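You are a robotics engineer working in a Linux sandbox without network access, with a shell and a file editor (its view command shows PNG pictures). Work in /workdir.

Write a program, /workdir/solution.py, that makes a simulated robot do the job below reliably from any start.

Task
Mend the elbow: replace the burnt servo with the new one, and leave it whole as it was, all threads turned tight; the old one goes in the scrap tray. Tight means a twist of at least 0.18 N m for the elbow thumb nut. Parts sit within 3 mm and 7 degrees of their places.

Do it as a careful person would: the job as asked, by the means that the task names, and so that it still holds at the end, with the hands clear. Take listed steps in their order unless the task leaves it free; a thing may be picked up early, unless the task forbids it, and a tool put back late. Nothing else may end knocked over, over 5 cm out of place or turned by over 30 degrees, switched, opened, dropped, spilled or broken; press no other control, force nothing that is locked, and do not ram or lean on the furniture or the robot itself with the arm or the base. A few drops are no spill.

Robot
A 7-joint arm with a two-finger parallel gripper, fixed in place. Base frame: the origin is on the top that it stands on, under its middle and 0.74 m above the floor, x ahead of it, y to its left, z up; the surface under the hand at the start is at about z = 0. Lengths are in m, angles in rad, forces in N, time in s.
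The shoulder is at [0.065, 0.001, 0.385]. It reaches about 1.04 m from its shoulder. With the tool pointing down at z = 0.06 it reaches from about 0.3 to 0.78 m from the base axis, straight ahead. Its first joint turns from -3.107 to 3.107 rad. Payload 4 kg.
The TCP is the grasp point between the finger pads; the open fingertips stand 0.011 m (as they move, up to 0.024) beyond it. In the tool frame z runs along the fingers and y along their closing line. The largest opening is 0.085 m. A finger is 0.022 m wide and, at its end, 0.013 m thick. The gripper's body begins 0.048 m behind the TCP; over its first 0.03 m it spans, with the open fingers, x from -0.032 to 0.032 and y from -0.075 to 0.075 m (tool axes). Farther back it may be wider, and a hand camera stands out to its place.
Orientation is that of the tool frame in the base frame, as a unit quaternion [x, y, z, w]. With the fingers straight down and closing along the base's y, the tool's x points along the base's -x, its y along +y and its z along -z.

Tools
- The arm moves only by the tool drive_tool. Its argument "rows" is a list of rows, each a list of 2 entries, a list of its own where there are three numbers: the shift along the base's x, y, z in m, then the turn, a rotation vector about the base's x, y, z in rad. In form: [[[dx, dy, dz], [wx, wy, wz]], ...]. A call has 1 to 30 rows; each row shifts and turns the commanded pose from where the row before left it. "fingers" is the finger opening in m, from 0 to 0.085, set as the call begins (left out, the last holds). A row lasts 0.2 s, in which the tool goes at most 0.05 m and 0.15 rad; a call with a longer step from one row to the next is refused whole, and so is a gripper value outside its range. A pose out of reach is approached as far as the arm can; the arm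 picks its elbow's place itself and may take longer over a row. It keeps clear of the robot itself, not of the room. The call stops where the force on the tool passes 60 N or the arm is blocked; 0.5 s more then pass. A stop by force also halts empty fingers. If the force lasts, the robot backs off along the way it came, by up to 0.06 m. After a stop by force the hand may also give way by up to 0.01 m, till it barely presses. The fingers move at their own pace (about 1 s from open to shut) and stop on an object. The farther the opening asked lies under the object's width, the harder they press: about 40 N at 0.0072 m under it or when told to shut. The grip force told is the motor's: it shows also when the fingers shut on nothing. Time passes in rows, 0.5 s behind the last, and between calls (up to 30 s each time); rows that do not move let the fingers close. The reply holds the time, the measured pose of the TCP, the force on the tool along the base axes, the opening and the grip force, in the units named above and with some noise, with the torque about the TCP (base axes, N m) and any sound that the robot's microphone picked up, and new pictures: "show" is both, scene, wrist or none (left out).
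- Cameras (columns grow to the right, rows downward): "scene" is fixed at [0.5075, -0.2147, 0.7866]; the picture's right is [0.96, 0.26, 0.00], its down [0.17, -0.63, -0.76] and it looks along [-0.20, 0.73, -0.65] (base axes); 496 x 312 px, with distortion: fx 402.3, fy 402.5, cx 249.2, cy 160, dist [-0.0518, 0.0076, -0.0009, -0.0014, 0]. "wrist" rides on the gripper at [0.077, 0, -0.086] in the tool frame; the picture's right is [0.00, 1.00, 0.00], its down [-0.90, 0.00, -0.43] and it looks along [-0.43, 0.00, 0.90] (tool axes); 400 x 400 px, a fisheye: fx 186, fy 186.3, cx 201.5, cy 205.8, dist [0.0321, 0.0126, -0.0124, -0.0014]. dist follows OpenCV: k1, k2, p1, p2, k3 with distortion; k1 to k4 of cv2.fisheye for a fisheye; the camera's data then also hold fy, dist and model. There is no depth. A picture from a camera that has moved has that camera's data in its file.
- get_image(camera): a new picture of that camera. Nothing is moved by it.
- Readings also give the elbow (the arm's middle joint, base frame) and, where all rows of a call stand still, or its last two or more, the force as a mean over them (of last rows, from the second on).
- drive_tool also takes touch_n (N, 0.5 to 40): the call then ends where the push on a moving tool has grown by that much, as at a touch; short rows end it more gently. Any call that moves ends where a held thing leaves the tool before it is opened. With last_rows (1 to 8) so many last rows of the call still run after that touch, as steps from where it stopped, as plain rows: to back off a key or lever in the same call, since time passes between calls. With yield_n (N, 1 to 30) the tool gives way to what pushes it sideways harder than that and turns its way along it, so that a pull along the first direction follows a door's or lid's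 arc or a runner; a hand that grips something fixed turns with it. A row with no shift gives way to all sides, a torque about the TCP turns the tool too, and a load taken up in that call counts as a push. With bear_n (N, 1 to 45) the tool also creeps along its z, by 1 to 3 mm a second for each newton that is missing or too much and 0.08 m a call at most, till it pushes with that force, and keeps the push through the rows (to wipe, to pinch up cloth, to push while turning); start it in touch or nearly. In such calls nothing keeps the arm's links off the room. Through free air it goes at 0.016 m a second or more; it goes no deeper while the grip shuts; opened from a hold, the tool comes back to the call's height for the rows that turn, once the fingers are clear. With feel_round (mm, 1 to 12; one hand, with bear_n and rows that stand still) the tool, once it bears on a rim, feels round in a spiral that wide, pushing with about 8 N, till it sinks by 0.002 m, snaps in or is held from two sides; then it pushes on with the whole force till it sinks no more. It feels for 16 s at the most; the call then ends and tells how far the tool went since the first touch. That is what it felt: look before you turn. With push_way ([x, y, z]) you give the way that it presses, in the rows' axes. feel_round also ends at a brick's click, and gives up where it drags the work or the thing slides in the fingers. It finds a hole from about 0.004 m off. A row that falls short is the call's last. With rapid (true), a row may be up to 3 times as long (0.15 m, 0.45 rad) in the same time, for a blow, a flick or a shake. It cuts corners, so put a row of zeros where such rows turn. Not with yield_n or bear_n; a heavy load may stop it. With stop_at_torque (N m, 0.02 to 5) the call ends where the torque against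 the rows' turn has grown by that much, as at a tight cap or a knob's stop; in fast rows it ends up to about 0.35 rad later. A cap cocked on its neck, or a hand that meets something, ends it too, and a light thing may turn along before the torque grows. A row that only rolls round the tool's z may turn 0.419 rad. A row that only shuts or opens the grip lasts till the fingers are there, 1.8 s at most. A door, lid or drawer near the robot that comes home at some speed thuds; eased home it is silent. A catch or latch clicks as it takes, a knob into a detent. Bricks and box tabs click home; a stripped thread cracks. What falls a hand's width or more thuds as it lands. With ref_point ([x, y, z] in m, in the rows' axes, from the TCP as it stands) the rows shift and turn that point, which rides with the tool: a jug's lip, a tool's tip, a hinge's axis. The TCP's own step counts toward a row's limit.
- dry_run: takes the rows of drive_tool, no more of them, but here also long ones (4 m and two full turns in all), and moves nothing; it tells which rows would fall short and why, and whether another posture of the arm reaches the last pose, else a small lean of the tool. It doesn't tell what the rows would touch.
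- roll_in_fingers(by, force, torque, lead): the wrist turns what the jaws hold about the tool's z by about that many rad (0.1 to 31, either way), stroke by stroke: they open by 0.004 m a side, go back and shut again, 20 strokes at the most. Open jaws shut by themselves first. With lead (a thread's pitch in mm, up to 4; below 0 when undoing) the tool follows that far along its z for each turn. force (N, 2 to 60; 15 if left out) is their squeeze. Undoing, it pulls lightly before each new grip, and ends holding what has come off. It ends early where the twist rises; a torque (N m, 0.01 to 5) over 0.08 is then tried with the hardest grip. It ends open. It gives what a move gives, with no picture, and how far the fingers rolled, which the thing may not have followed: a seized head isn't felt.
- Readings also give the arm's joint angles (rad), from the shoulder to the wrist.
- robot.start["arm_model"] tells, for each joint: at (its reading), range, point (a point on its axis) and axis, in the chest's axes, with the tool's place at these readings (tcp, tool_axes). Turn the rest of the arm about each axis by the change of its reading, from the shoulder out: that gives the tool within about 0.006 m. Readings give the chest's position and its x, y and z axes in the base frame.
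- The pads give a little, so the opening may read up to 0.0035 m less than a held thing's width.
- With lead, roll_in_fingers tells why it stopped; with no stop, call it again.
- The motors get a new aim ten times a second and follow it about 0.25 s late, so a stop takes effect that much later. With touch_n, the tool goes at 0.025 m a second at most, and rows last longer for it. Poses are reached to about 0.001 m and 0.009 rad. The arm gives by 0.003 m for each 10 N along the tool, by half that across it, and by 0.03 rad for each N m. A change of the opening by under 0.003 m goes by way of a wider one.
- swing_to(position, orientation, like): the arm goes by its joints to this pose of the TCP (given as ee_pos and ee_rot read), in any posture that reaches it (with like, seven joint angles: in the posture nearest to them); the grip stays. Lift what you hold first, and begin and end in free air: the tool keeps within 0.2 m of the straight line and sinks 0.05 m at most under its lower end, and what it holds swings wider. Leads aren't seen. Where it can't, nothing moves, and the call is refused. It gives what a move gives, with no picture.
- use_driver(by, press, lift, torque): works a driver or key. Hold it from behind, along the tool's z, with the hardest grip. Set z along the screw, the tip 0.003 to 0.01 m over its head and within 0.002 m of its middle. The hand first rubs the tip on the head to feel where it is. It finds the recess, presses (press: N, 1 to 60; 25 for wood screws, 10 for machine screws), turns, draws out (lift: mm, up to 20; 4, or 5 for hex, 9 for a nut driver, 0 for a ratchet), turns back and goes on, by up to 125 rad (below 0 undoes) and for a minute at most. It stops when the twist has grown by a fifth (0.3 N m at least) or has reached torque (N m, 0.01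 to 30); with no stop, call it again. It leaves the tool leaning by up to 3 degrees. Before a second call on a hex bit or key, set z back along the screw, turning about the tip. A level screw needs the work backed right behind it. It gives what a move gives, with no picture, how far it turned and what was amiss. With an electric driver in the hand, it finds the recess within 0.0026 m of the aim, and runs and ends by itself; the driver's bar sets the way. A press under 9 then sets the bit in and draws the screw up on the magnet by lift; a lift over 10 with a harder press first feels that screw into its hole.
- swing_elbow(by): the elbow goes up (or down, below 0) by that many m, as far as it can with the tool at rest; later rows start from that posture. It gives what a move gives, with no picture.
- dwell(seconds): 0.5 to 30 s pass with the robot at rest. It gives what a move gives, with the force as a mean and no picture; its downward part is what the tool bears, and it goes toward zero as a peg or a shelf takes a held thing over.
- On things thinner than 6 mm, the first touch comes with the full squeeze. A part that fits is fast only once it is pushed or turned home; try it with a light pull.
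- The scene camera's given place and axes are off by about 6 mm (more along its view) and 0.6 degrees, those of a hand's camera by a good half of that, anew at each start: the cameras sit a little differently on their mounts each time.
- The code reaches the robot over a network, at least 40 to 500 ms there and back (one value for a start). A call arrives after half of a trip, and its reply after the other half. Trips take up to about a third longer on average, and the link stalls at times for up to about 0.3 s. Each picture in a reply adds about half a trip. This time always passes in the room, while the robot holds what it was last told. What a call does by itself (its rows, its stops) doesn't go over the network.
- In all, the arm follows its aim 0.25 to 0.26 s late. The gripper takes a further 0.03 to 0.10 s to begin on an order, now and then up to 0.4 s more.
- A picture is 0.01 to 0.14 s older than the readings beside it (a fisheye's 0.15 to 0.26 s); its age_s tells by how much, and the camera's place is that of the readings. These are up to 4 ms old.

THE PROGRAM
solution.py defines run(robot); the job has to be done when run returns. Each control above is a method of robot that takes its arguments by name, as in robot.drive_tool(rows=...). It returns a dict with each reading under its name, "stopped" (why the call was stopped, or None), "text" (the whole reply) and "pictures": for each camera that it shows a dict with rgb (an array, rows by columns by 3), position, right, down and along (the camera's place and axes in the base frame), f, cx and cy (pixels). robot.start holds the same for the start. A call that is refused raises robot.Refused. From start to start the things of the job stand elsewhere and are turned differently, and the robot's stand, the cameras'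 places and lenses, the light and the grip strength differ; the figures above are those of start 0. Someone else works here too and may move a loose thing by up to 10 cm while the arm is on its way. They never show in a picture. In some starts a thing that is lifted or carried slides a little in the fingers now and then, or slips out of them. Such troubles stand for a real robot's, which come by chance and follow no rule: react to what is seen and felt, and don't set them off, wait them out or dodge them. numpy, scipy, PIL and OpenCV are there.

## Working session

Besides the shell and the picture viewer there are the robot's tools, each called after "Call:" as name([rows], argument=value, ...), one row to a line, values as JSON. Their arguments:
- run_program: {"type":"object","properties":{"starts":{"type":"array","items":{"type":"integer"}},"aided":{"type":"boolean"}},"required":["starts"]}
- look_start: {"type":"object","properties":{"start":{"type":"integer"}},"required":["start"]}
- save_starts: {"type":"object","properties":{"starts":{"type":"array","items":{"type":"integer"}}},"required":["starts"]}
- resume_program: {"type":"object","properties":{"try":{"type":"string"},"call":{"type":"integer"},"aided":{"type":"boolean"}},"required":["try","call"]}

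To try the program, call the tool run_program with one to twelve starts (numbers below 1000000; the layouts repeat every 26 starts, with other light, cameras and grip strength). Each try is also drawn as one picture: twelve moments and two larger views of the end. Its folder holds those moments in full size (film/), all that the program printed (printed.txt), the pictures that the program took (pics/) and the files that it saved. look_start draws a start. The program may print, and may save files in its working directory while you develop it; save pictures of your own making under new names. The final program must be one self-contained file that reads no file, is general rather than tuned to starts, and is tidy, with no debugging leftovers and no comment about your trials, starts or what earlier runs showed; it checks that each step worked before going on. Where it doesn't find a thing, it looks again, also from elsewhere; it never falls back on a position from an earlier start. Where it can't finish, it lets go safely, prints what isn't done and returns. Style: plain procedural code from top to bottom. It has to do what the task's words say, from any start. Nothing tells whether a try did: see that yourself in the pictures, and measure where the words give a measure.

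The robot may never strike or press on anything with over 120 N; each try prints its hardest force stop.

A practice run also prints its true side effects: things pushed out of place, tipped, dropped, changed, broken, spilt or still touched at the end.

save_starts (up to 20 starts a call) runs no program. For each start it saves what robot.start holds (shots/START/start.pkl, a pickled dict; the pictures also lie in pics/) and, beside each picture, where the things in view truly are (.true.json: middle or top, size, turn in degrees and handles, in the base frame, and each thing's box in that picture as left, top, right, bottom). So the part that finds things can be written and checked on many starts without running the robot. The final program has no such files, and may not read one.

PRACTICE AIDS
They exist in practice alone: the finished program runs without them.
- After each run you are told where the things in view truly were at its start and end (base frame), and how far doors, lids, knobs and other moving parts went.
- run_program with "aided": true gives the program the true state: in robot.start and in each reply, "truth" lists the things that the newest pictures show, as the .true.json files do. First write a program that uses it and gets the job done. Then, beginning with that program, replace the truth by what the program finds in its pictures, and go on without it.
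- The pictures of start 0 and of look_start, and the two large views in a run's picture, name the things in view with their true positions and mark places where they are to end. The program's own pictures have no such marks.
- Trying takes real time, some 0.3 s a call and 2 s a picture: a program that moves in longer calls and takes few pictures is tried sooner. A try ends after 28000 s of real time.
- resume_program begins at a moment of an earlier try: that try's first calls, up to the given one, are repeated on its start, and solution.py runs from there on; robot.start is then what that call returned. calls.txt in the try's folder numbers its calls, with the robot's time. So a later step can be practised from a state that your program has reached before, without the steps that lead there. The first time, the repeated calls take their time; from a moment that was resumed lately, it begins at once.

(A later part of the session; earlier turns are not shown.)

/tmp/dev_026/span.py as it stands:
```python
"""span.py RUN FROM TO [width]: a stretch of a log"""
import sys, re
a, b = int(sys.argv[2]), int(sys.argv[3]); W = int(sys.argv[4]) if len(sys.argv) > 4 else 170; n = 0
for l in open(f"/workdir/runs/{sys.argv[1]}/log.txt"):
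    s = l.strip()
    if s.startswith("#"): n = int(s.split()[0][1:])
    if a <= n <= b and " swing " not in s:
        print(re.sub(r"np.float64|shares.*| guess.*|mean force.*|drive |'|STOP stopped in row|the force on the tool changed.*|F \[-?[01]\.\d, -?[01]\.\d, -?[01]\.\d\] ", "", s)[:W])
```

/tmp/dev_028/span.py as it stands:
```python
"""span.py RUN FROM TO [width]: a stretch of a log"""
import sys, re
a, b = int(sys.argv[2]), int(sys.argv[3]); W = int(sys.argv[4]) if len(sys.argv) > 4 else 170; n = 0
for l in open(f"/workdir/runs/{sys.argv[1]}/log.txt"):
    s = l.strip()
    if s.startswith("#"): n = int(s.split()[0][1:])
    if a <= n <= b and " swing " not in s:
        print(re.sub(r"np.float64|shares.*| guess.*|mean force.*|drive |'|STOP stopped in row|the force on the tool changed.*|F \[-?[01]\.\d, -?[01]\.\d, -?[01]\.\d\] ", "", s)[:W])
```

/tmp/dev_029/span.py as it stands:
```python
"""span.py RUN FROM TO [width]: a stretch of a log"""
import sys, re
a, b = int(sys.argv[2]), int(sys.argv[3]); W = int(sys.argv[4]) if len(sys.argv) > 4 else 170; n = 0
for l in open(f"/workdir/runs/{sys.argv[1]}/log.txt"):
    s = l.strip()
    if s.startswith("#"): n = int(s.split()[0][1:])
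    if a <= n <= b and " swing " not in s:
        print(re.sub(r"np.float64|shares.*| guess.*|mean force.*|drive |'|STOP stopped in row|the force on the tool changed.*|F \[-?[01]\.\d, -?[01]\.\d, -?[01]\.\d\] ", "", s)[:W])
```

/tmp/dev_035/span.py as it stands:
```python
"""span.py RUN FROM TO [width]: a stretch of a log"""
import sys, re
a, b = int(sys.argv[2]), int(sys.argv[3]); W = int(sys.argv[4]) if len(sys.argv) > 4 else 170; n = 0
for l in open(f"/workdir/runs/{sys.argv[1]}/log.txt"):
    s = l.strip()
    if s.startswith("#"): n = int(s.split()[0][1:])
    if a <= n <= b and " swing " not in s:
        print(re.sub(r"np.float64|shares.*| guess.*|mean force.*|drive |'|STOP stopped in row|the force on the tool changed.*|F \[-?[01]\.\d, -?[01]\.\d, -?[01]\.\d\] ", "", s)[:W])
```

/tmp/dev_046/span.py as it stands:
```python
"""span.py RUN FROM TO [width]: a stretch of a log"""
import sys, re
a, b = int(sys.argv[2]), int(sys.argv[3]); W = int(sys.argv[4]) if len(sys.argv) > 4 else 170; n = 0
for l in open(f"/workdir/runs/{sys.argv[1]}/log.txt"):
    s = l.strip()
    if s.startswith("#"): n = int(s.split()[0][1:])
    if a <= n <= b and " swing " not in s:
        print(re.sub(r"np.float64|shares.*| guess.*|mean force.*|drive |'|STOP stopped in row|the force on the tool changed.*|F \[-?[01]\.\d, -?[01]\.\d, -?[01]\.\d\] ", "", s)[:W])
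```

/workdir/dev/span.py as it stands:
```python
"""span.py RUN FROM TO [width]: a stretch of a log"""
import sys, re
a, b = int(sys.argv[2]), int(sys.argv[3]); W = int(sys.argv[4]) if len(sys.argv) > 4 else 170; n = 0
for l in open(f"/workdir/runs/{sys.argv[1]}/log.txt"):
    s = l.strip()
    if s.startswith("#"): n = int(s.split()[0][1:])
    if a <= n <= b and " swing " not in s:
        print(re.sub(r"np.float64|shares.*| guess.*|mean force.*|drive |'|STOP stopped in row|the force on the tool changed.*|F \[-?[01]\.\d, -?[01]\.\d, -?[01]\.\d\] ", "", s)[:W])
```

Call:
run_program(starts=[225,226,227,228,229,230,231,232,234,235,236,237], aided=true)

```text
start 225: the program ran to its end; ended at 1305 s after 300 calls; force stops 0; side effects: none; picture: runs/047_start225/film.png
truly, at the start (base frame, m): new servo middle [0.394, -0.147, 0.022], turned 91.0 degrees; forearm link middle [0.588, 0.169, 0.083], turned 45.0 degrees; bearing bridge middle [0.542, 0.123, 0.089], turned 45.0 degrees; elbow thumb nut middle [0.577, 0.088, 0.102], turned 45.0 degrees; elbow thumb nut middle [0.506, 0.158, 0.102], turned 45.0 degrees; burnt servo middle [0.534, 0.115, 0.044], turned 45.0 degrees; scrap top [0.716, 0.467, 0.004], turned 18.0 degrees; elbow leaflet middle [0.335, 0.277, 0.133], turned 34.0 degrees
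truly, at the end (base frame, m): new servo middle [0.534, 0.115, 0.044], turned 45.0 degrees; forearm link middle [0.588, 0.169, 0.083], turned 45.0 degrees; bearing bridge middle [0.541, 0.123, 0.089], turned 45.0 degrees; elbow thumb nut middle [0.577, 0.088, 0.102], turned 161.0 degrees; elbow thumb nut middle [0.506, 0.158, 0.102], turned 123.0 degrees; burnt servo middle [0.707, 0.462, 0.026], turned -162.0 degrees; scrap top [0.716, 0.467, 0.004], turned 18.0 degrees; scrap tray middle [0.716, 0.467, 0.018], turned 18.0 degrees; elbow leaflet middle [0.335, 0.277, 0.133], turned 34.0 degrees; output flange middle [0.902, 0.385, 0.029], turned 58.0 degrees; orange filament spool middle [0.605, 0.71, 0.033], turned 62.0 degrees
Done: the new servo is in, both nuts are tight, and the burnt servo is in the tray.
calls 300 cpu 83

start 226: the program ran to its end; ended at 1307 s after 289 calls; force stops 0; side effects: none; picture: runs/047_start226/film.png
truly, at the start (base frame, m): new servo middle [0.595, 0.016, 0.022], turned -37.0 degrees; forearm link middle [0.715, -0.004, 0.083], turned 180.0 degrees; bearing bridge middle [0.78, -0.004, 0.089], turned 180.0 degrees; elbow thumb nut middle [0.78, 0.046, 0.102], turned 180.0 degrees; elbow thumb nut middle [0.78, -0.054, 0.102], turned 180.0 degrees; burnt servo middle [0.791, -0.004, 0.044], turned 180.0 degrees; scrap top [0.456, -0.081, 0.004], turned -158.0 degrees; scrap tray middle [0.456, -0.081, 0.018], turned -158.0 degrees; output flange middle [0.34, 0.066, 0.029], turned -167.0 degrees
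truly, at the end (base frame, m): new servo middle [0.791, -0.004, 0.044], turned 180.0 degrees; servo horn middle [0.78, -0.004, 0.069], turned 180.0 degrees; forearm link middle [0.715, -0.004, 0.083], turned -180.0 degrees; bearing bridge middle [0.78, -0.004, 0.089], turned 180.0 degrees; elbow thumb nut middle [0.78, 0.046, 0.102], turned -68.0 degrees; elbow thumb nut middle [0.78, -0.054, 0.102], turned -75.0 degrees; burnt servo middle [0.459, -0.078, 0.026], turned -158.0 degrees; scrap top [0.456, -0.081, 0.004], turned -158.0 degrees; scrap tray middle [0.456, -0.081, 0.018], turned -158.0 degrees; output flange middle [0.34, 0.066, 0.029], turned -167.0 degrees; elbow leaflet middle [0.689, -0.339, 0.133], turned 168.0 degrees; orange filament spool middle [0.32, -0.374, 0.033], turned -163.0 degrees
Done: the new servo is in, both nuts are tight, and the burnt servo is in the tray.
calls 289 cpu 77

start 227: the program ran to its end; ended at 1384 s after 292 calls; force stops 0; side effects: none; picture: runs/047_start227/film.png
truly, at the start (base frame, m): new servo middle [0.286, -0.197, 0.022], turned -115.0 degrees; forearm link middle [0.517, 0.169, 0.083], turned 45.0 degrees; bearing bridge middle [0.471, 0.123, 0.089], turned 45.0 degrees; elbow thumb nut middle [0.506, 0.088, 0.102], turned 45.0 degrees; elbow thumb nut middle [0.436, 0.158, 0.102], turned 45.0 degrees; burnt servo middle [0.463, 0.115, 0.044], turned 45.0 degrees; scrap top [0.63, 0.318, 0.004], turned 34.0 degrees
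truly, at the end (base frame, m): new servo middle [0.463, 0.115, 0.044], turned 45.0 degrees; forearm link middle [0.517, 0.169, 0.083], turned 45.0 degrees; bearing bridge middle [0.472, 0.123, 0.089], turned 45.0 degrees; elbow thumb nut middle [0.506, 0.088, 0.102], turned 158.0 degrees; elbow thumb nut middle [0.436, 0.158, 0.102], turned 173.0 degrees; burnt servo middle [0.629, 0.32, 0.026], turned 34.0 degrees; scrap top [0.63, 0.318, 0.004], turned 34.0 degrees; scrap tray middle [0.63, 0.318, 0.018], turned 34.0 degrees; output flange middle [0.832, 0.385, 0.029], turned 58.0 degrees; elbow leaflet middle [0.267, 0.438, 0.133], turned 50.0 degrees
Done: the new servo is in, both nuts are tight, and the burnt servo is in the tray.
calls 292 cpu 80

start 228: the program ran to its end; ended at 1324 s after 306 calls; force stops 0; side effects: none; picture: runs/047_start228/film.png
truly, at the start (base frame, m): new servo middle [0.231, -0.217, 0.022], turned 99.0 degrees; servo horn middle [0.47, -0.146, 0.069], turned 0.0 degrees; forearm link middle [0.535, -0.146, 0.083], turned 0.0 degrees; bearing bridge middle [0.47, -0.146, 0.089], turned 0.0 degrees; elbow thumb nut middle [0.47, -0.196, 0.102], turned 0.0 degrees; elbow thumb nut middle [0.47, -0.096, 0.102], turned 0.0 degrees; burnt servo middle [0.459, -0.146, 0.044], turned 0.0 degrees; scrap top [0.855, -0.101, 0.004], turned 8.0 degrees
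truly, at the end (base frame, m): new servo middle [0.459, -0.146, 0.044], turned 0.0 degrees; servo horn middle [0.47, -0.146, 0.069], turned 0.0 degrees; forearm link middle [0.535, -0.146, 0.083], turned 0.0 degrees; bearing bridge middle [0.469, -0.146, 0.089], turned 0.0 degrees; elbow thumb nut middle [0.47, -0.196, 0.102], turned -64.0 degrees; elbow thumb nut middle [0.47, -0.096, 0.102], turned 138.0 degrees; burnt servo middle [0.848, -0.098, 0.026], turned 7.0 degrees; scrap top [0.855, -0.101, 0.004], turned 8.0 degrees; scrap tray middle [0.855, -0.101, 0.018], turned 8.0 degrees; output flange middle [0.91, -0.216, 0.029], turned 13.0 degrees; elbow leaflet middle [0.562, 0.157, 0.133], turned -15.0 degrees; orange filament spool middle [0.93, 0.224, 0.033], turned 17.0 degrees
Done: the new servo is in, both nuts are tight, and the burnt servo is in the tray.
calls 306 cpu 75

start 229: the program ran to its end; ended at 1304 s after 293 calls; force stops 0; side effects: none; picture: runs/047_start229/film.png
truly, at the start (base frame, m): new servo middle [0.03, 0.319, 0.022], turned -142.0 degrees; forearm link middle [0.34, 0.416, 0.083], turned 45.0 degrees; bearing bridge middle [0.294, 0.371, 0.089], turned 45.0 degrees; elbow thumb nut middle [0.33, 0.335, 0.102], turned 45.0 degrees; elbow thumb nut middle [0.259, 0.406, 0.102], turned 45.0 degrees; burnt servo middle [0.286, 0.363, 0.044], turned 45.0 degrees; scrap top [0.46, 0.611, 0.004], turned 62.0 degrees
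truly, at the end (base frame, m): new servo middle [0.286, 0.363, 0.044], turned 45.0 degrees; forearm link middle [0.34, 0.416, 0.083], turned 45.0 degrees; bearing bridge middle [0.295, 0.37, 0.089], turned 45.0 degrees; elbow thumb nut middle [0.33, 0.335, 0.102], turned -87.0 degrees; elbow thumb nut middle [0.259, 0.406, 0.102], turned 20.0 degrees; burnt servo middle [0.459, 0.612, 0.026], turned -117.0 degrees; scrap top [0.46, 0.611, 0.004], turned 62.0 degrees; scrap tray middle [0.46, 0.611, 0.018], turned 62.0 degrees; output flange middle [0.655, 0.632, 0.029], turned 58.0 degrees; elbow leaflet middle [0.062, 0.564, 0.133], turned 52.0 degrees
Done: the new servo is in, both nuts are tight, and the burnt servo is in the tray.
calls 293 cpu 77

start 230: the program ran to its end; ended at 1394 s after 337 calls; force stops 0; side effects: none; picture: runs/047_start230/film.png
truly, at the start (base frame, m): new servo middle [0.279, -0.211, 0.022], turned -102.0 degrees; servo horn middle [0.47, -0.146, 0.069], turned 0.0 degrees; forearm link middle [0.535, -0.146, 0.083], turned 0.0 degrees; bearing bridge middle [0.47, -0.146, 0.089], turned 0.0 degrees; elbow thumb nut middle [0.47, -0.196, 0.102], turned 0.0 degrees; elbow thumb nut middle [0.47, -0.096, 0.102], turned 0.0 degrees; burnt servo middle [0.459, -0.146, 0.044], turned 0.0 degrees; scrap top [0.767, 0.003, 0.004], turned 1.0 degrees; elbow leaflet middle [0.361, 0.149, 0.133], turned 1.0 degrees; scrap tray middle [0.767, 0.003, 0.018], turned 1.0 degrees
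truly, at the end (base frame, m): new servo middle [0.459, -0.146, 0.044], turned 0.0 degrees; servo horn middle [0.47, -0.146, 0.069], turned 0.0 degrees; forearm link middle [0.535, -0.145, 0.083], turned 0.0 degrees; bearing bridge middle [0.47, -0.145, 0.089], turned 180.0 degrees; elbow thumb nut middle [0.47, -0.196, 0.102], turned -148.0 degrees; elbow thumb nut middle [0.47, -0.096, 0.102], turned -91.0 degrees; burnt servo middle [0.769, 0.006, 0.026], turned 1.0 degrees; scrap top [0.767, 0.003, 0.004], turned 1.0 degrees; scrap tray middle [0.767, 0.003, 0.018], turned 1.0 degrees; output flange middle [0.91, -0.216, 0.029], turned 13.0 degrees; orange filament spool middle [0.93, 0.224, 0.033], turned 17.0 degrees; elbow leaflet middle [0.361, 0.149, 0.133], turned 1.0 degrees
Done: the new servo is in, both nuts are tight, and the burnt servo is in the tray.
calls 337 cpu 126

start 231: the program ran to its end; ended at 1463 s after 325 calls; force stops 0; side effects: none; picture: runs/047_start231/film.png
truly, at the start (base frame, m): new servo middle [0.317, -0.023, 0.022], turned -18.0 degrees; forearm link middle [0.446, 0.24, 0.083], turned 45.0 degrees; bearing bridge middle [0.4, 0.194, 0.089], turned 45.0 degrees; elbow thumb nut middle [0.436, 0.158, 0.102], turned 45.0 degrees; elbow thumb nut middle [0.365, 0.229, 0.102], turned 45.0 degrees; burnt servo middle [0.392, 0.186, 0.044], turned 45.0 degrees; scrap top [0.531, 0.484, 0.004], turned 42.0 degrees
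truly, at the end (base frame, m): new servo middle [0.393, 0.186, 0.044], turned 45.0 degrees; forearm link middle [0.446, 0.24, 0.083], turned 45.0 degrees; bearing bridge middle [0.401, 0.194, 0.089], turned 45.0 degrees; elbow thumb nut middle [0.436, 0.158, 0.102], turned -46.0 degrees; elbow thumb nut middle [0.365, 0.229, 0.102], turned 155.0 degrees; burnt servo middle [0.533, 0.478, 0.026], turned -138.0 degrees; scrap top [0.531, 0.484, 0.004], turned 42.0 degrees; scrap tray middle [0.531, 0.484, 0.018], turned 42.0 degrees; output flange middle [0.761, 0.455, 0.029], turned 58.0 degrees; elbow leaflet middle [0.223, 0.516, 0.133], turned 45.0 degrees; orange filament spool middle [0.464, 0.781, 0.033], turned 62.0 degrees
Done: the new servo is in, both nuts are tight, and the burnt servo is in the tray.
calls 325 cpu 81

start 232: the program ran to its end; ended at 2343 s after 699 calls; force stops 0; side effects: none; picture: runs/047_start232/film.png
truly, at the start (base frame, m): new servo middle [0.187, -0.194, 0.022], turned -16.0 degrees; forearm link middle [0.054, -0.535, 0.083], turned -90.0 degrees; bearing bridge middle [0.054, -0.47, 0.089], turned -90.0 degrees; elbow thumb nut middle [0.004, -0.47, 0.102], turned -90.0 degrees; elbow thumb nut middle [0.104, -0.47, 0.102], turned -90.0 degrees; burnt servo middle [0.054, -0.459, 0.044], turned -90.0 degrees; scrap top [0.134, -0.693, 0.004], turned -90.0 degrees; scrap tray middle [0.134, -0.693, 0.018], turned -90.0 degrees
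truly, at the end (base frame, m): new servo middle [0.054, -0.459, 0.044], turned -90.0 degrees; forearm link middle [0.054, -0.536, 0.083], turned -90.0 degrees; bearing bridge middle [0.054, -0.471, 0.089], turned -90.0 degrees; elbow thumb nut middle [0.004, -0.47, 0.102], turned -171.0 degrees; elbow thumb nut middle [0.104, -0.47, 0.102], turned 162.0 degrees; burnt servo middle [0.137, -0.692, 0.026], turned 90.0 degrees; scrap top [0.134, -0.693, 0.004], turned -90.0 degrees; scrap tray middle [0.134, -0.693, 0.018], turned -90.0 degrees; elbow leaflet middle [0.332, -0.56, 0.133], turned -82.0 degrees; output flange middle [-0.016, -0.91, 0.029], turned -77.0 degrees; orange filament spool middle [0.424, -0.93, 0.033], turned -73.0 degrees
Going over it once more, as the new servo doesn't go onto its seat.
Done: the new servo is in, both nuts are tight, and the burnt servo is in the tray.
calls 699 cpu 400

start 234: the program ran to its end; ended at 1447 s after 365 calls; force stops 0; side effects: none; picture: runs/047_start234/film.png
truly, at the start (base frame, m): new servo middle [0.124, 0.261, 0.022], turned -131.0 degrees; servo horn middle [0.294, 0.371, 0.069], turned 45.0 degrees; forearm link middle [0.34, 0.416, 0.083], turned 45.0 degrees; bearing bridge middle [0.294, 0.371, 0.089], turned 45.0 degrees; elbow thumb nut middle [0.33, 0.335, 0.102], turned 45.0 degrees; elbow thumb nut middle [0.259, 0.406, 0.102], turned 45.0 degrees; burnt servo middle [0.286, 0.363, 0.044], turned 45.0 degrees; scrap top [0.461, 0.684, 0.004], turned 80.0 degrees; elbow leaflet middle [0.045, 0.446, 0.133], turned 58.0 degrees
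truly, at the end (base frame, m): new servo middle [0.287, 0.363, 0.044], turned 45.0 degrees; servo horn middle [0.295, 0.371, 0.069], turned 45.0 degrees; forearm link middle [0.341, 0.417, 0.083], turned 44.0 degrees; bearing bridge middle [0.294, 0.371, 0.089], turned 45.0 degrees; elbow thumb nut middle [0.33, 0.335, 0.102], turned -79.0 degrees; elbow thumb nut middle [0.259, 0.406, 0.102], turned -79.0 degrees; burnt servo middle [0.457, 0.681, 0.026], turned -99.0 degrees; scrap top [0.461, 0.684, 0.004], turned 80.0 degrees; scrap tray middle [0.461, 0.684, 0.018], turned 80.0 degrees; output flange middle [0.655, 0.632, 0.029], turned 58.0 degrees; elbow leaflet middle [0.045, 0.446, 0.133], turned 58.0 degrees; orange filament spool middle [0.358, 0.957, 0.033], turned 62.0 degrees
Done: the new servo is in, both nuts are tight, and the burnt servo is in the tray.
calls 365 cpu 123

start 235: the program ran to its end; ended at 1899 s after 551 calls; force stops 0; side effects: none; picture: runs/047_start235/film.png
truly, at the start (base frame, m): new servo middle [0.391, -0.04, 0.022], turned -160.0 degrees; forearm link middle [0.552, 0.204, 0.083], turned 45.0 degrees; bearing bridge middle [0.506, 0.158, 0.089], turned 45.0 degrees; elbow thumb nut middle [0.542, 0.123, 0.102], turned 45.0 degrees; elbow thumb nut middle [0.471, 0.194, 0.102], turned 45.0 degrees; burnt servo middle [0.499, 0.151, 0.044], turned 45.0 degrees; scrap top [0.688, 0.445, 0.004], turned 30.0 degrees; elbow leaflet middle [0.287, 0.388, 0.133], turned 55.0 degrees
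truly, at the end (base frame, m): new servo middle [0.499, 0.15, 0.044], turned 45.0 degrees; forearm link middle [0.552, 0.204, 0.083], turned 45.0 degrees; bearing bridge middle [0.506, 0.159, 0.089], turned 45.0 degrees; elbow thumb nut middle [0.542, 0.123, 0.102], turned 157.0 degrees; elbow thumb nut middle [0.471, 0.194, 0.102], turned -84.0 degrees; burnt servo middle [0.687, 0.439, 0.026], turned -151.0 degrees; scrap top [0.688, 0.445, 0.004], turned 30.0 degrees; scrap tray middle [0.688, 0.445, 0.018], turned 30.0 degrees; output flange middle [0.867, 0.42, 0.029], turned 58.0 degrees; elbow leaflet middle [0.287, 0.388, 0.133], turned 55.0 degrees; orange filament spool middle [0.57, 0.745, 0.033], turned 62.0 degrees
Done: the new servo is in, both nuts are tight, and the burnt servo is in the tray.
calls 551 cpu 234

start 236: the program ran to its end; ended at 1376 s after 289 calls; force stops 0; side effects: none; picture: runs/047_start236/film.png
truly, at the start (base frame, m): new servo middle [0.138, -0.249, 0.022], turned -154.0 degrees; forearm link middle [0.485, -0.246, 0.083], turned 0.0 degrees; bearing bridge middle [0.42, -0.246, 0.089], turned 0.0 degrees; elbow thumb nut middle [0.42, -0.296, 0.102], turned 0.0 degrees; elbow thumb nut middle [0.42, -0.196, 0.102], turned 0.0 degrees; burnt servo middle [0.409, -0.246, 0.044], turned 0.0 degrees; scrap top [0.697, -0.243, 0.004], turned 26.0 degrees
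truly, at the end (base frame, m): new servo middle [0.409, -0.246, 0.044], turned 0.0 degrees; forearm link middle [0.485, -0.246, 0.083], turned 0.0 degrees; bearing bridge middle [0.42, -0.247, 0.089], turned 0.0 degrees; elbow thumb nut middle [0.42, -0.296, 0.102], turned 96.0 degrees; elbow thumb nut middle [0.42, -0.196, 0.102], turned -66.0 degrees; burnt servo middle [0.697, -0.24, 0.026], turned 26.0 degrees; scrap top [0.697, -0.243, 0.004], turned 26.0 degrees; scrap tray middle [0.697, -0.243, 0.018], turned 26.0 degrees; output flange middle [0.86, -0.316, 0.029], turned 13.0 degrees; elbow leaflet middle [0.428, 0.036, 0.133], turned -9.0 degrees
Done: the new servo is in, both nuts are tight, and the burnt servo is in the tray.
calls 289 cpu 85

start 237: the program ran to its end; ended at 1279 s after 290 calls; force stops 0; side effects: none; picture: runs/047_start237/film.png
truly, at the start (base frame, m): new servo middle [0.521, 0.078, 0.022], turned -102.0 degrees; forearm link middle [0.517, 0.24, 0.083], turned 45.0 degrees; bearing bridge middle [0.471, 0.194, 0.089], turned 45.0 degrees; elbow thumb nut middle [0.506, 0.158, 0.102], turned 45.0 degrees; elbow thumb nut middle [0.436, 0.229, 0.102], turned 45.0 degrees; burnt servo middle [0.463, 0.186, 0.044], turned 45.0 degrees; scrap top [0.655, 0.389, 0.004], turned 64.0 degrees
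truly, at the end (base frame, m): new servo middle [0.463, 0.186, 0.044], turned 45.0 degrees; forearm link middle [0.518, 0.24, 0.083], turned 45.0 degrees; bearing bridge middle [0.471, 0.195, 0.089], turned 45.0 degrees; elbow thumb nut middle [0.506, 0.158, 0.102], turned 115.0 degrees; elbow thumb nut middle [0.436, 0.229, 0.102], turned -53.0 degrees; burnt servo middle [0.654, 0.391, 0.026], turned 64.0 degrees; scrap top [0.655, 0.389, 0.004], turned 64.0 degrees; scrap tray middle [0.655, 0.389, 0.018], turned 64.0 degrees; output flange middle [0.832, 0.455, 0.029], turned 58.0 degrees; elbow leaflet middle [0.278, 0.424, 0.133], turned 57.0 degrees
Done: the new servo is in, both nuts are tight, and the burnt servo is in the tray.
calls 290 cpu 77
```

```bash
cd /workdir; python3 dev/odd.py 047 160 | grep -v "find_tray\|^> check_tray" | sed -E "s/shares.*//; s/TRUE/T/; s/ F \[[^]]*\]//; s/q1.*STOP/STOP/" | awk '/=====/{skip=($2 ~ /232/)} !skip' | head -110
```

```text
===== 047_start225
> scrap burnt servo
    #141 < confirm burnt servo False (364.3 120.4 4.0 y153.3 t0.1) T (357.8 122.0 4.4 y153.0 t0.1) tilt 0 
> put_on forearm
    #212 < insert True (51.4 -0.6 71.2 y0.1 t0.1)
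===== 047_start226
===== 047_start227
> scrap burnt servo
    #138 < sight_tray False (248.3 29.3 0.0 y-11.2 t0.0) []
===== 047_start228
> put_on new servo
    #171 < insert True (-10.7 1.3 20.0 y-0.0 t0.3)
===== 047_start229
===== 047_start230
> take_off bridge
     #73 t536 drive 7  (55.9 0.3 147.4 y100.0 t0.3) w0.0 STOP stopped in row 3: the held thing left the tool; the command
    #73 > note_loss bridge
    #75 > find bridge
    #85 < find bridge None (5.5 0.0 95.3 y173.3 t9.7) T (5.9 -1.9 100.1 y-0.1 t0.1) tilt 10 
    #104 < grasp False grip [-22.6  -0.1  19.7] [ 2.8 -3.9] (236.8 -9.0 55.5 y-141.0 t0.5)  
> put_on forearm
    #217 < confirm forearm False (196.1 -118.4 0.0 y-0.1 t0.0) T (246.7 -158.5 0.3 y-0.1 t0.1) tilt 0 
    #218 > find forearm
    #230 < find forearm None (246.2 -157.8 -0.5 y0.1 t0.1) T (246.7 -158.5 0.3 y-0.1 t0.1) tilt 0 
    #230 < grasp False grip [ 0.   0.  25.5] [-0. -0.] (229.9 -181.2 146.3 y-144.5 t0.3)  
===== 047_start231
> put_on back nut
    #282 < watch False grip [ 3.1 -0.3 24.9] [-0.9  0. ] (-0.8 47.6 117.1 y-68.6 t0.7) T (0.2 49.6 116.5 y108.1 t0.1) tilt 0 
    #282 < insert False (-0.8 47.6 117.1 y-68.6 t0.7)
    #282 > put_down back nut
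===== 047_start234
> take_off bridge
     #72 t541 drive 8 {'touch_n': 15} (0.2 -0.4 130.2 y-90.1 t0.2) w0.0 STOP stopped in row 8: the held thing left the to
    #72 > note_loss bridge
    #74 > find bridge
    #77 < find bridge None (-0.3 -0.0 85.0 y-0.0 t0.2) T (-0.8 -1.3 83.9 y-0.1 t0.1) tilt 0 
> put_on new servo
    #170 < confirm new servo False (-197.5 42.7 -0.0 y-175.8 t0.1) T (-198.1 41.9 0.1 y-176.1 t0.1) tilt 0 
    #171 > find new servo
    #185 < find new servo None (-197.9 42.9 -1.0 y-175.8 t0.1) T (-198.1 41.9 0.1 y-176.1 t0.1) tilt 0 
    #185 < grasp False grip [ 0.  0. 42.] [-0.  0.] (-181.6 92.1 200.2 y151.9 t0.0)  
    #198 < insert False (-198.2 43.0 -0.7 y-176.5 t0.3)
    #198 > put_down new servo
> put_on bridge
    #299 < insert True (0.2 0.8 84.6 y0.0 t0.1)
===== 047_start235
> take_off back nut
     #53 t524 drive 19  (100.5 97.7 145.1 y-79.2 t0.6) w0.1 STOP stopped in row 14: the held thing left the tool; the comma
    #54 > note_loss back nut
    #56 > find back nut
    #68 < find back nut None (117.7 94.9 13.8 y-75.4 t89.8) T (115.4 106.3 14.1 y-44.4 t0.1) tilt 90 
    #88 > find back nut
    #102 < find back nut None (50.2 133.9 15.3 y-9.6 t2.3) T (50.7 134.5 8.1 y-44.4 t0.1) tilt 180 
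    #102 < grasp False grip [ 6.5 -0.4 21. ] [-50.2  -1.1] (32.9 176.8 183.6 y111.6 t61.3)  
    #123 > find back nut
    #136 < find back nut None (199.1 119.8 14.0 y172.5 t89.6) T (207.9 119.3 14.1 y-44.4 t0.1) tilt 90 
    #136 < grasp False grip [-0.4 -1.1 14.1] [32.2 -0.7] (183.5 85.5 108.8 y-149.0 t33.9)  
    #153 > find back nut
    #166 < find back nut None (211.9 126.3 0.0 y145.7 t0.1) T (212.7 127.2 0.7 y-114.4 t0.1) tilt 0 
    #166 < grasp False grip [-7.3  0.1 17. ] [56.2 -0.4] (191.3 100.9 98.9 y53.8 t78.6)  
> scrap burnt servo
    #246 < confirm burnt servo False (330.8 75.2 4.0 y164.2 t0.1) T (325.8 75.4 4.1 y164.6 t0.1) tilt 0 
> put_on new servo
    #283 < insert True (-10.1 0.6 23.9 y0.0 t0.1)
> put_on horn
     #299 t1041 drive 4  (0.9 0.6 144.8 y90.0 t1.1) w0.0 q1 0.55 q7 -0.79 el 0.69  heard: thud
     #300 t1042 drive 3 {'touch_n': 4} (1.0 0.6 145.2 y90.0 t1.2) w0.0 STOP stopped in row 1: the held thing left the too
    #300 < insert False (1.1 0.2 119.0 y-0.1 t0.5)
    #300 > put_down horn
    #300 > note_loss horn
    #302 > find horn
    #314 < find horn None (-34.8 134.0 -1.0 y140.0 t0.1) T (-34.8 134.3 0.1 y-40.4 t0.1) tilt 0 
    #329 < watch False grip [-0.6 -0.2 22.9] [-0.  0.] (-1.0 0.7 79.5 y-13.6 t0.3) T (-0.8 0.2 79.0 y165.6 t0.1) tilt 0 
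    #329 < insert False (-1.0 0.7 79.5 y-13.6 t0.3)
    #329 > put_down horn
    #354 < watch False grip [-0.2 -0.4 22.2] [25.1  0.4] (-0.4 -0.7 80.7 y6.3 t26.2) T (-0.1 0.9 78.0 y-179.4 t0.1) tilt 0 
    #354 < insert False (-0.4 -0.7 80.7 y6.3 t26.2)
    #354 > put_down horn
    #363 > find horn
    #376 < find horn None (44.2 128.4 -1.0 y-42.9 t0.1) T (44.4 129.5 0.1 y135.6 t0.1) tilt 0 
> put_on forearm
     #411 t1284 drive 3  (61.2 -143.7 148.9 y179.2 t0.4) w0.1 q1 0.21 q7 0.67 el 0.64  heard: thud
     #412 t1285 drive 4  (61.8 -142.9 148.6 y179.3 t0.5) w0.1 STOP stopped in row 1: the held thing left the tool; the com
    #412 < insert False (62.2 -143.5 120.6 y-0.8 t0.4)
    #412 > put_down forearm
    #412 > note_loss forearm
    #414 > find forearm
    #425 < find forearm None (47.0 -123.9 -0.6 y-30.1 t0.1) T (47.0 -123.2 -0.2 y-29.4 t0.1) tilt 0 
> put_on bridge
    #453 < confirm bridge False (119.1 148.6 0.0 y44.7 t0.0) T (164.7 121.0 0.1 y45.6 t0.1) tilt 0 
    #453 < search bridge True (163.9 120.1 0.0 y44.9 t0.1) T (164.7 121.0 0.1 y45.6 t0.1) tilt 0 
    #454 < grasp False grip [ 0.  0. 26.] [-0. -0.] (119.9 146.9 118.8 y44.8 t0.3)  
    #485 < insert True (0.4 1.4 83.5 y0.0 t0.3)
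===== 047_start236
===== 047_start237
```

```bash
cd /workdir; python3 dev/span.py 047_start232 140 560 165 | grep "^[<>]" | grep -v "glimpse\|look_round\|< confirm new servo True\|< find new" | sed -E "s/TRUE/T/" | head -120
```

```text
< sight_tray True (220.3 86.2 0.0 y179.7 t0.0) [0.42, 0.46]
< confirm burnt servo True (221.8 84.5 4.0 y-180.0 t0.0) T (221.4 85.0 3.9 y-179.7 t0.0) tilt 0 
> put_on new servo
> grasp new servo
< grasp True grip [-0.3 -0.7 43.3] [-0.   0.2] (-275.9 131.8 0.2 y74.1 t0.3)  
> insert new servo
< insert False (-9.9 1.9 65.6 y-0.3 t0.1)
> put_down new servo
> note_loss new servo
> find new servo
< confirm new servo False (-9.9 1.9 65.6 y-0.3 t0.1) T (-24.0 -35.2 37.1 y90.3 t0.0) tilt 113 
< pose_from new servo None  T (-24.0 -35.2 37.1 y90.3 t0.0) tilt 113 [[0.82, 121.92]]
< pose_from new servo (-40.4 -24.3 46.4 y-176.3 t65.2) tilt 115 T (-24.0 -35.2 37.1 y90.3 t0.0) tilt 113 [[1.34, 114.8]]
> grasp new servo
< grasp False grip [-14.5   1.9  22.4] [ 56.3 -10.6] (-27.6 -37.5 91.4 y179.0 t67.1)  
> grasp new servo
< confirm new servo False (-33.8 -24.1 53.0 y-179.4 t67.3) T (-33.0 -40.2 35.1 y90.3 t0.0) tilt 116 
> find new servo
< confirm new servo False (-33.8 -24.1 53.0 y-179.4 t67.3) T (-33.0 -40.2 35.1 y90.3 t0.0) tilt 116 
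< pose_from new servo (-44.4 -25.6 45.9 y-178.2 t61.5) tilt 119 T (-33.0 -40.2 35.1 y90.3 t0.0) tilt 116 [[1.43, 118.5]]
< grasp False grip [16.  -3.1 15.8] [-53.8  10. ] (-54.7 -80.7 128.6 y-82.7 t72.7)  
> grasp new servo
> put_down new servo
< free_spot new servo None
< free_spot new servo (58.4 122.5 18.5 y-108.4 t83.4)
> find new servo
< pose_from new servo (60.9 124.5 11.7 y-84.2 t89.9) tilt 90 T (64.1 147.2 12.0 y90.3 t0.0) tilt 90 [[1.98, 90.08]]
< grasp False grip [-17.2   1.3   6.6] [49.4 -8.7] (64.2 117.8 126.8 y136.5 t61.2)  
> grasp new servo
> put_down new servo
< free_spot new servo None
< free_spot new servo (-200.1 116.2 11.4 y-144.4 t73.1)
> find new servo
< pose_from new servo (-195.6 113.9 12.0 y-106.8 t89.2) tilt 89 T (-208.8 131.9 12.1 y90.3 t0.0) tilt 90 [[1.94, 89.25]]
< grasp False grip [15.7 -0.1  9.4] [-54.6  -0.4] (-217.2 174.8 113.9 y-123.6 t72.4)  
> grasp new servo
> put_down new servo
< free_spot new servo None
< free_spot new servo (88.0 125.6 9.7 y170.5 t55.4)
> find new servo
< pose_from new servo (90.1 119.1 12.5 y57.8 t89.8) tilt 90 T (92.2 141.4 11.9 y90.3 t0.0) tilt 90 [[1.99, 90.17]]
< grasp False grip [-18.1   0.8  12.7] [57.3 -0.7] (91.8 116.0 119.8 y-100.8 t89.9)  
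> grasp new servo
> put_down new servo
< free_spot new servo None
< free_spot new servo (72.8 124.6 10.3 y171.1 t61.6)
> find new servo
< pose_from new servo (72.4 116.9 12.0 y-72.6 t89.5) tilt 91 T (75.2 139.3 12.0 y90.3 t0.0) tilt 90 [[1.96, 90.5]]
< grasp False grip [17.9  0.8 14. ] [-57.   -0.6] (42.3 177.7 241.0 y-129.2 t84.1)  
> grasp new servo
> put_down new servo
< free_spot new servo None
< free_spot new servo (84.5 117.7 10.4 y-140.6 t61.2)
> find new servo
< pose_from new servo (85.3 112.9 12.3 y133.5 t89.9) tilt 90 T (71.2 131.3 12.0 y90.3 t0.0) tilt 90 [[1.93, 89.87]]
< grasp False grip [19.1 -1.8 23.1] [-57.    0.3] (31.4 169.6 234.4 y-149.9 t84.5)  
> grasp new servo
> put_down new servo
< free_spot new servo None
< free_spot new servo (72.9 124.6 10.4 y170.8 t61.2)
> find new servo
< pose_from new servo (71.7 117.2 11.9 y-145.6 t89.9) tilt 90 T (74.2 139.3 12.0 y90.3 t0.0) tilt 90 [[1.95, 89.86]]
< grasp False grip [18.5 -0.3 12.8] [-57.   0.] (40.5 176.7 240.1 y-129.2 t84.4)  
> grasp new servo
> put_down new servo
< free_spot new servo (181.4 -150.4 9.6 y76.4 t55.5)
> find new servo
< pose_from new servo (179.5 -148.0 13.0 y-132.7 t88.7) tilt 91 T (200.5 -152.1 12.0 y90.3 t0.0) tilt 90 [[1.93, 91.26]]
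< grasp False grip [-17.    2.5   8.4] [50.4 -0.4] (180.3 -165.7 115.5 y137.6 t61.5)  
> grasp new servo
> put_down new servo
< free_spot new servo (161.3 -157.9 4.6 y75.7 t26.0)
> find new servo
< pose_from new servo (155.3 -154.5 -1.0 y76.3 t0.0) tilt 0 T (155.5 -153.4 0.0 y76.3 t0.0) tilt 0 [[1.92, 0.62]]
< grasp False grip [-17.3   1.4  22.4] [57.3 -0.3] (141.8 -169.1 103.3 y-32.8 t89.1)  
> grasp new servo
< grasp True grip [-0.3  1.  42.4] [ 0.  -0.5] (154.6 -154.4 -1.0 y76.0 t0.2)  
> insert new servo
< insert False (-7.2 -0.3 61.8 y-0.2 t0.7)
> put_down new servo
> note_loss new servo
> find new servo
< confirm new servo False (-7.2 -0.3 61.8 y-0.2 t0.7) T (-11.2 7.9 46.1 y90.3 t0.0) tilt 50 
< pose_from new servo (-11.1 -10.3 32.1 y-0.6 t49.9) tilt 50 T (-11.2 7.9 46.1 y90.3 t0.0) tilt 50 [[1.57, 49.85]]
< RuntimeError the new servo doesnt go onto its seat
> stand_back
> take_off front nut
> take_off back nut
> take_off bridge
> take_off forearm
> take_off horn
> take_off front nut
> take_off back nut
> take_off bridge
> take_off forearm
> take_off horn
> scrap burnt servo
> put_on new servo
> grasp new servo
> put_down new servo
< free_spot new servo (163.5 -121.7 0.8 y-45.1 t7.5)
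> find new servo
< pose_from new servo (164.2 -122.6 -1.0 y-44.9 t0.0) tilt 0 T (163.4 -122.3 0.0 y-44.7 t0.0) tilt 0 [[1.98, 0.33]]
< grasp False grip [-11.6  -0.4  29. ] [38.2 -0.6] (147.0 -144.5 98.7 y138.5 t41.6)  
> grasp new servo
< grasp True grip [-0.8  1.1 42.8] [-0.  -0.1] (164.9 -124.7 -0.7 y-45.3 t0.2)  
> insert new servo
```

```bash
cd /workdir && ls && ls dev && wc -l dev/p*.py && cat dev/build.sh && ls runs | tail -5
```

```text
dev
pics
runs
shots
solution.py
start0
all.py
base.py
build.sh
cal0.py
dims.py
dims2.py
drops.py
ed.py
evalinsp.py
extra.py
extra_drop.py
extra_t.py
ins.py
insp.py
m6.npy
m6b.npy
mkresume.py
mounts.pkl
odd.py
p1_model.py
p2_see.py
p3_move.py
p4_find.py
p5_job.py
photos.py
pic.py
span.py
survey.py
tmpview.py
tools.py
vis.py
wrap.py
x1.py
x2.py
  237 dev/p1_model.py
  277 dev/p2_see.py
  312 dev/p3_move.py
  354 dev/p4_find.py
  528 dev/p5_job.py
   12 dev/photos.py
    9 dev/pic.py
 1729 total
#!/bin/bash
# build.sh [dev] [extra.py]
cd /workdir; cat dev/p[0-9]_*.py > solution.py
if [ "$1" = dev ]; then [ -n "$2" ] && cat $2 >> solution.py; cat dev/wrap.py >> solution.py; fi
python3 -c "import ast;ast.parse(open('solution.py').read())" && wc -l solution.py
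047_start232
047_start234
047_start235
047_start236
047_start237
```

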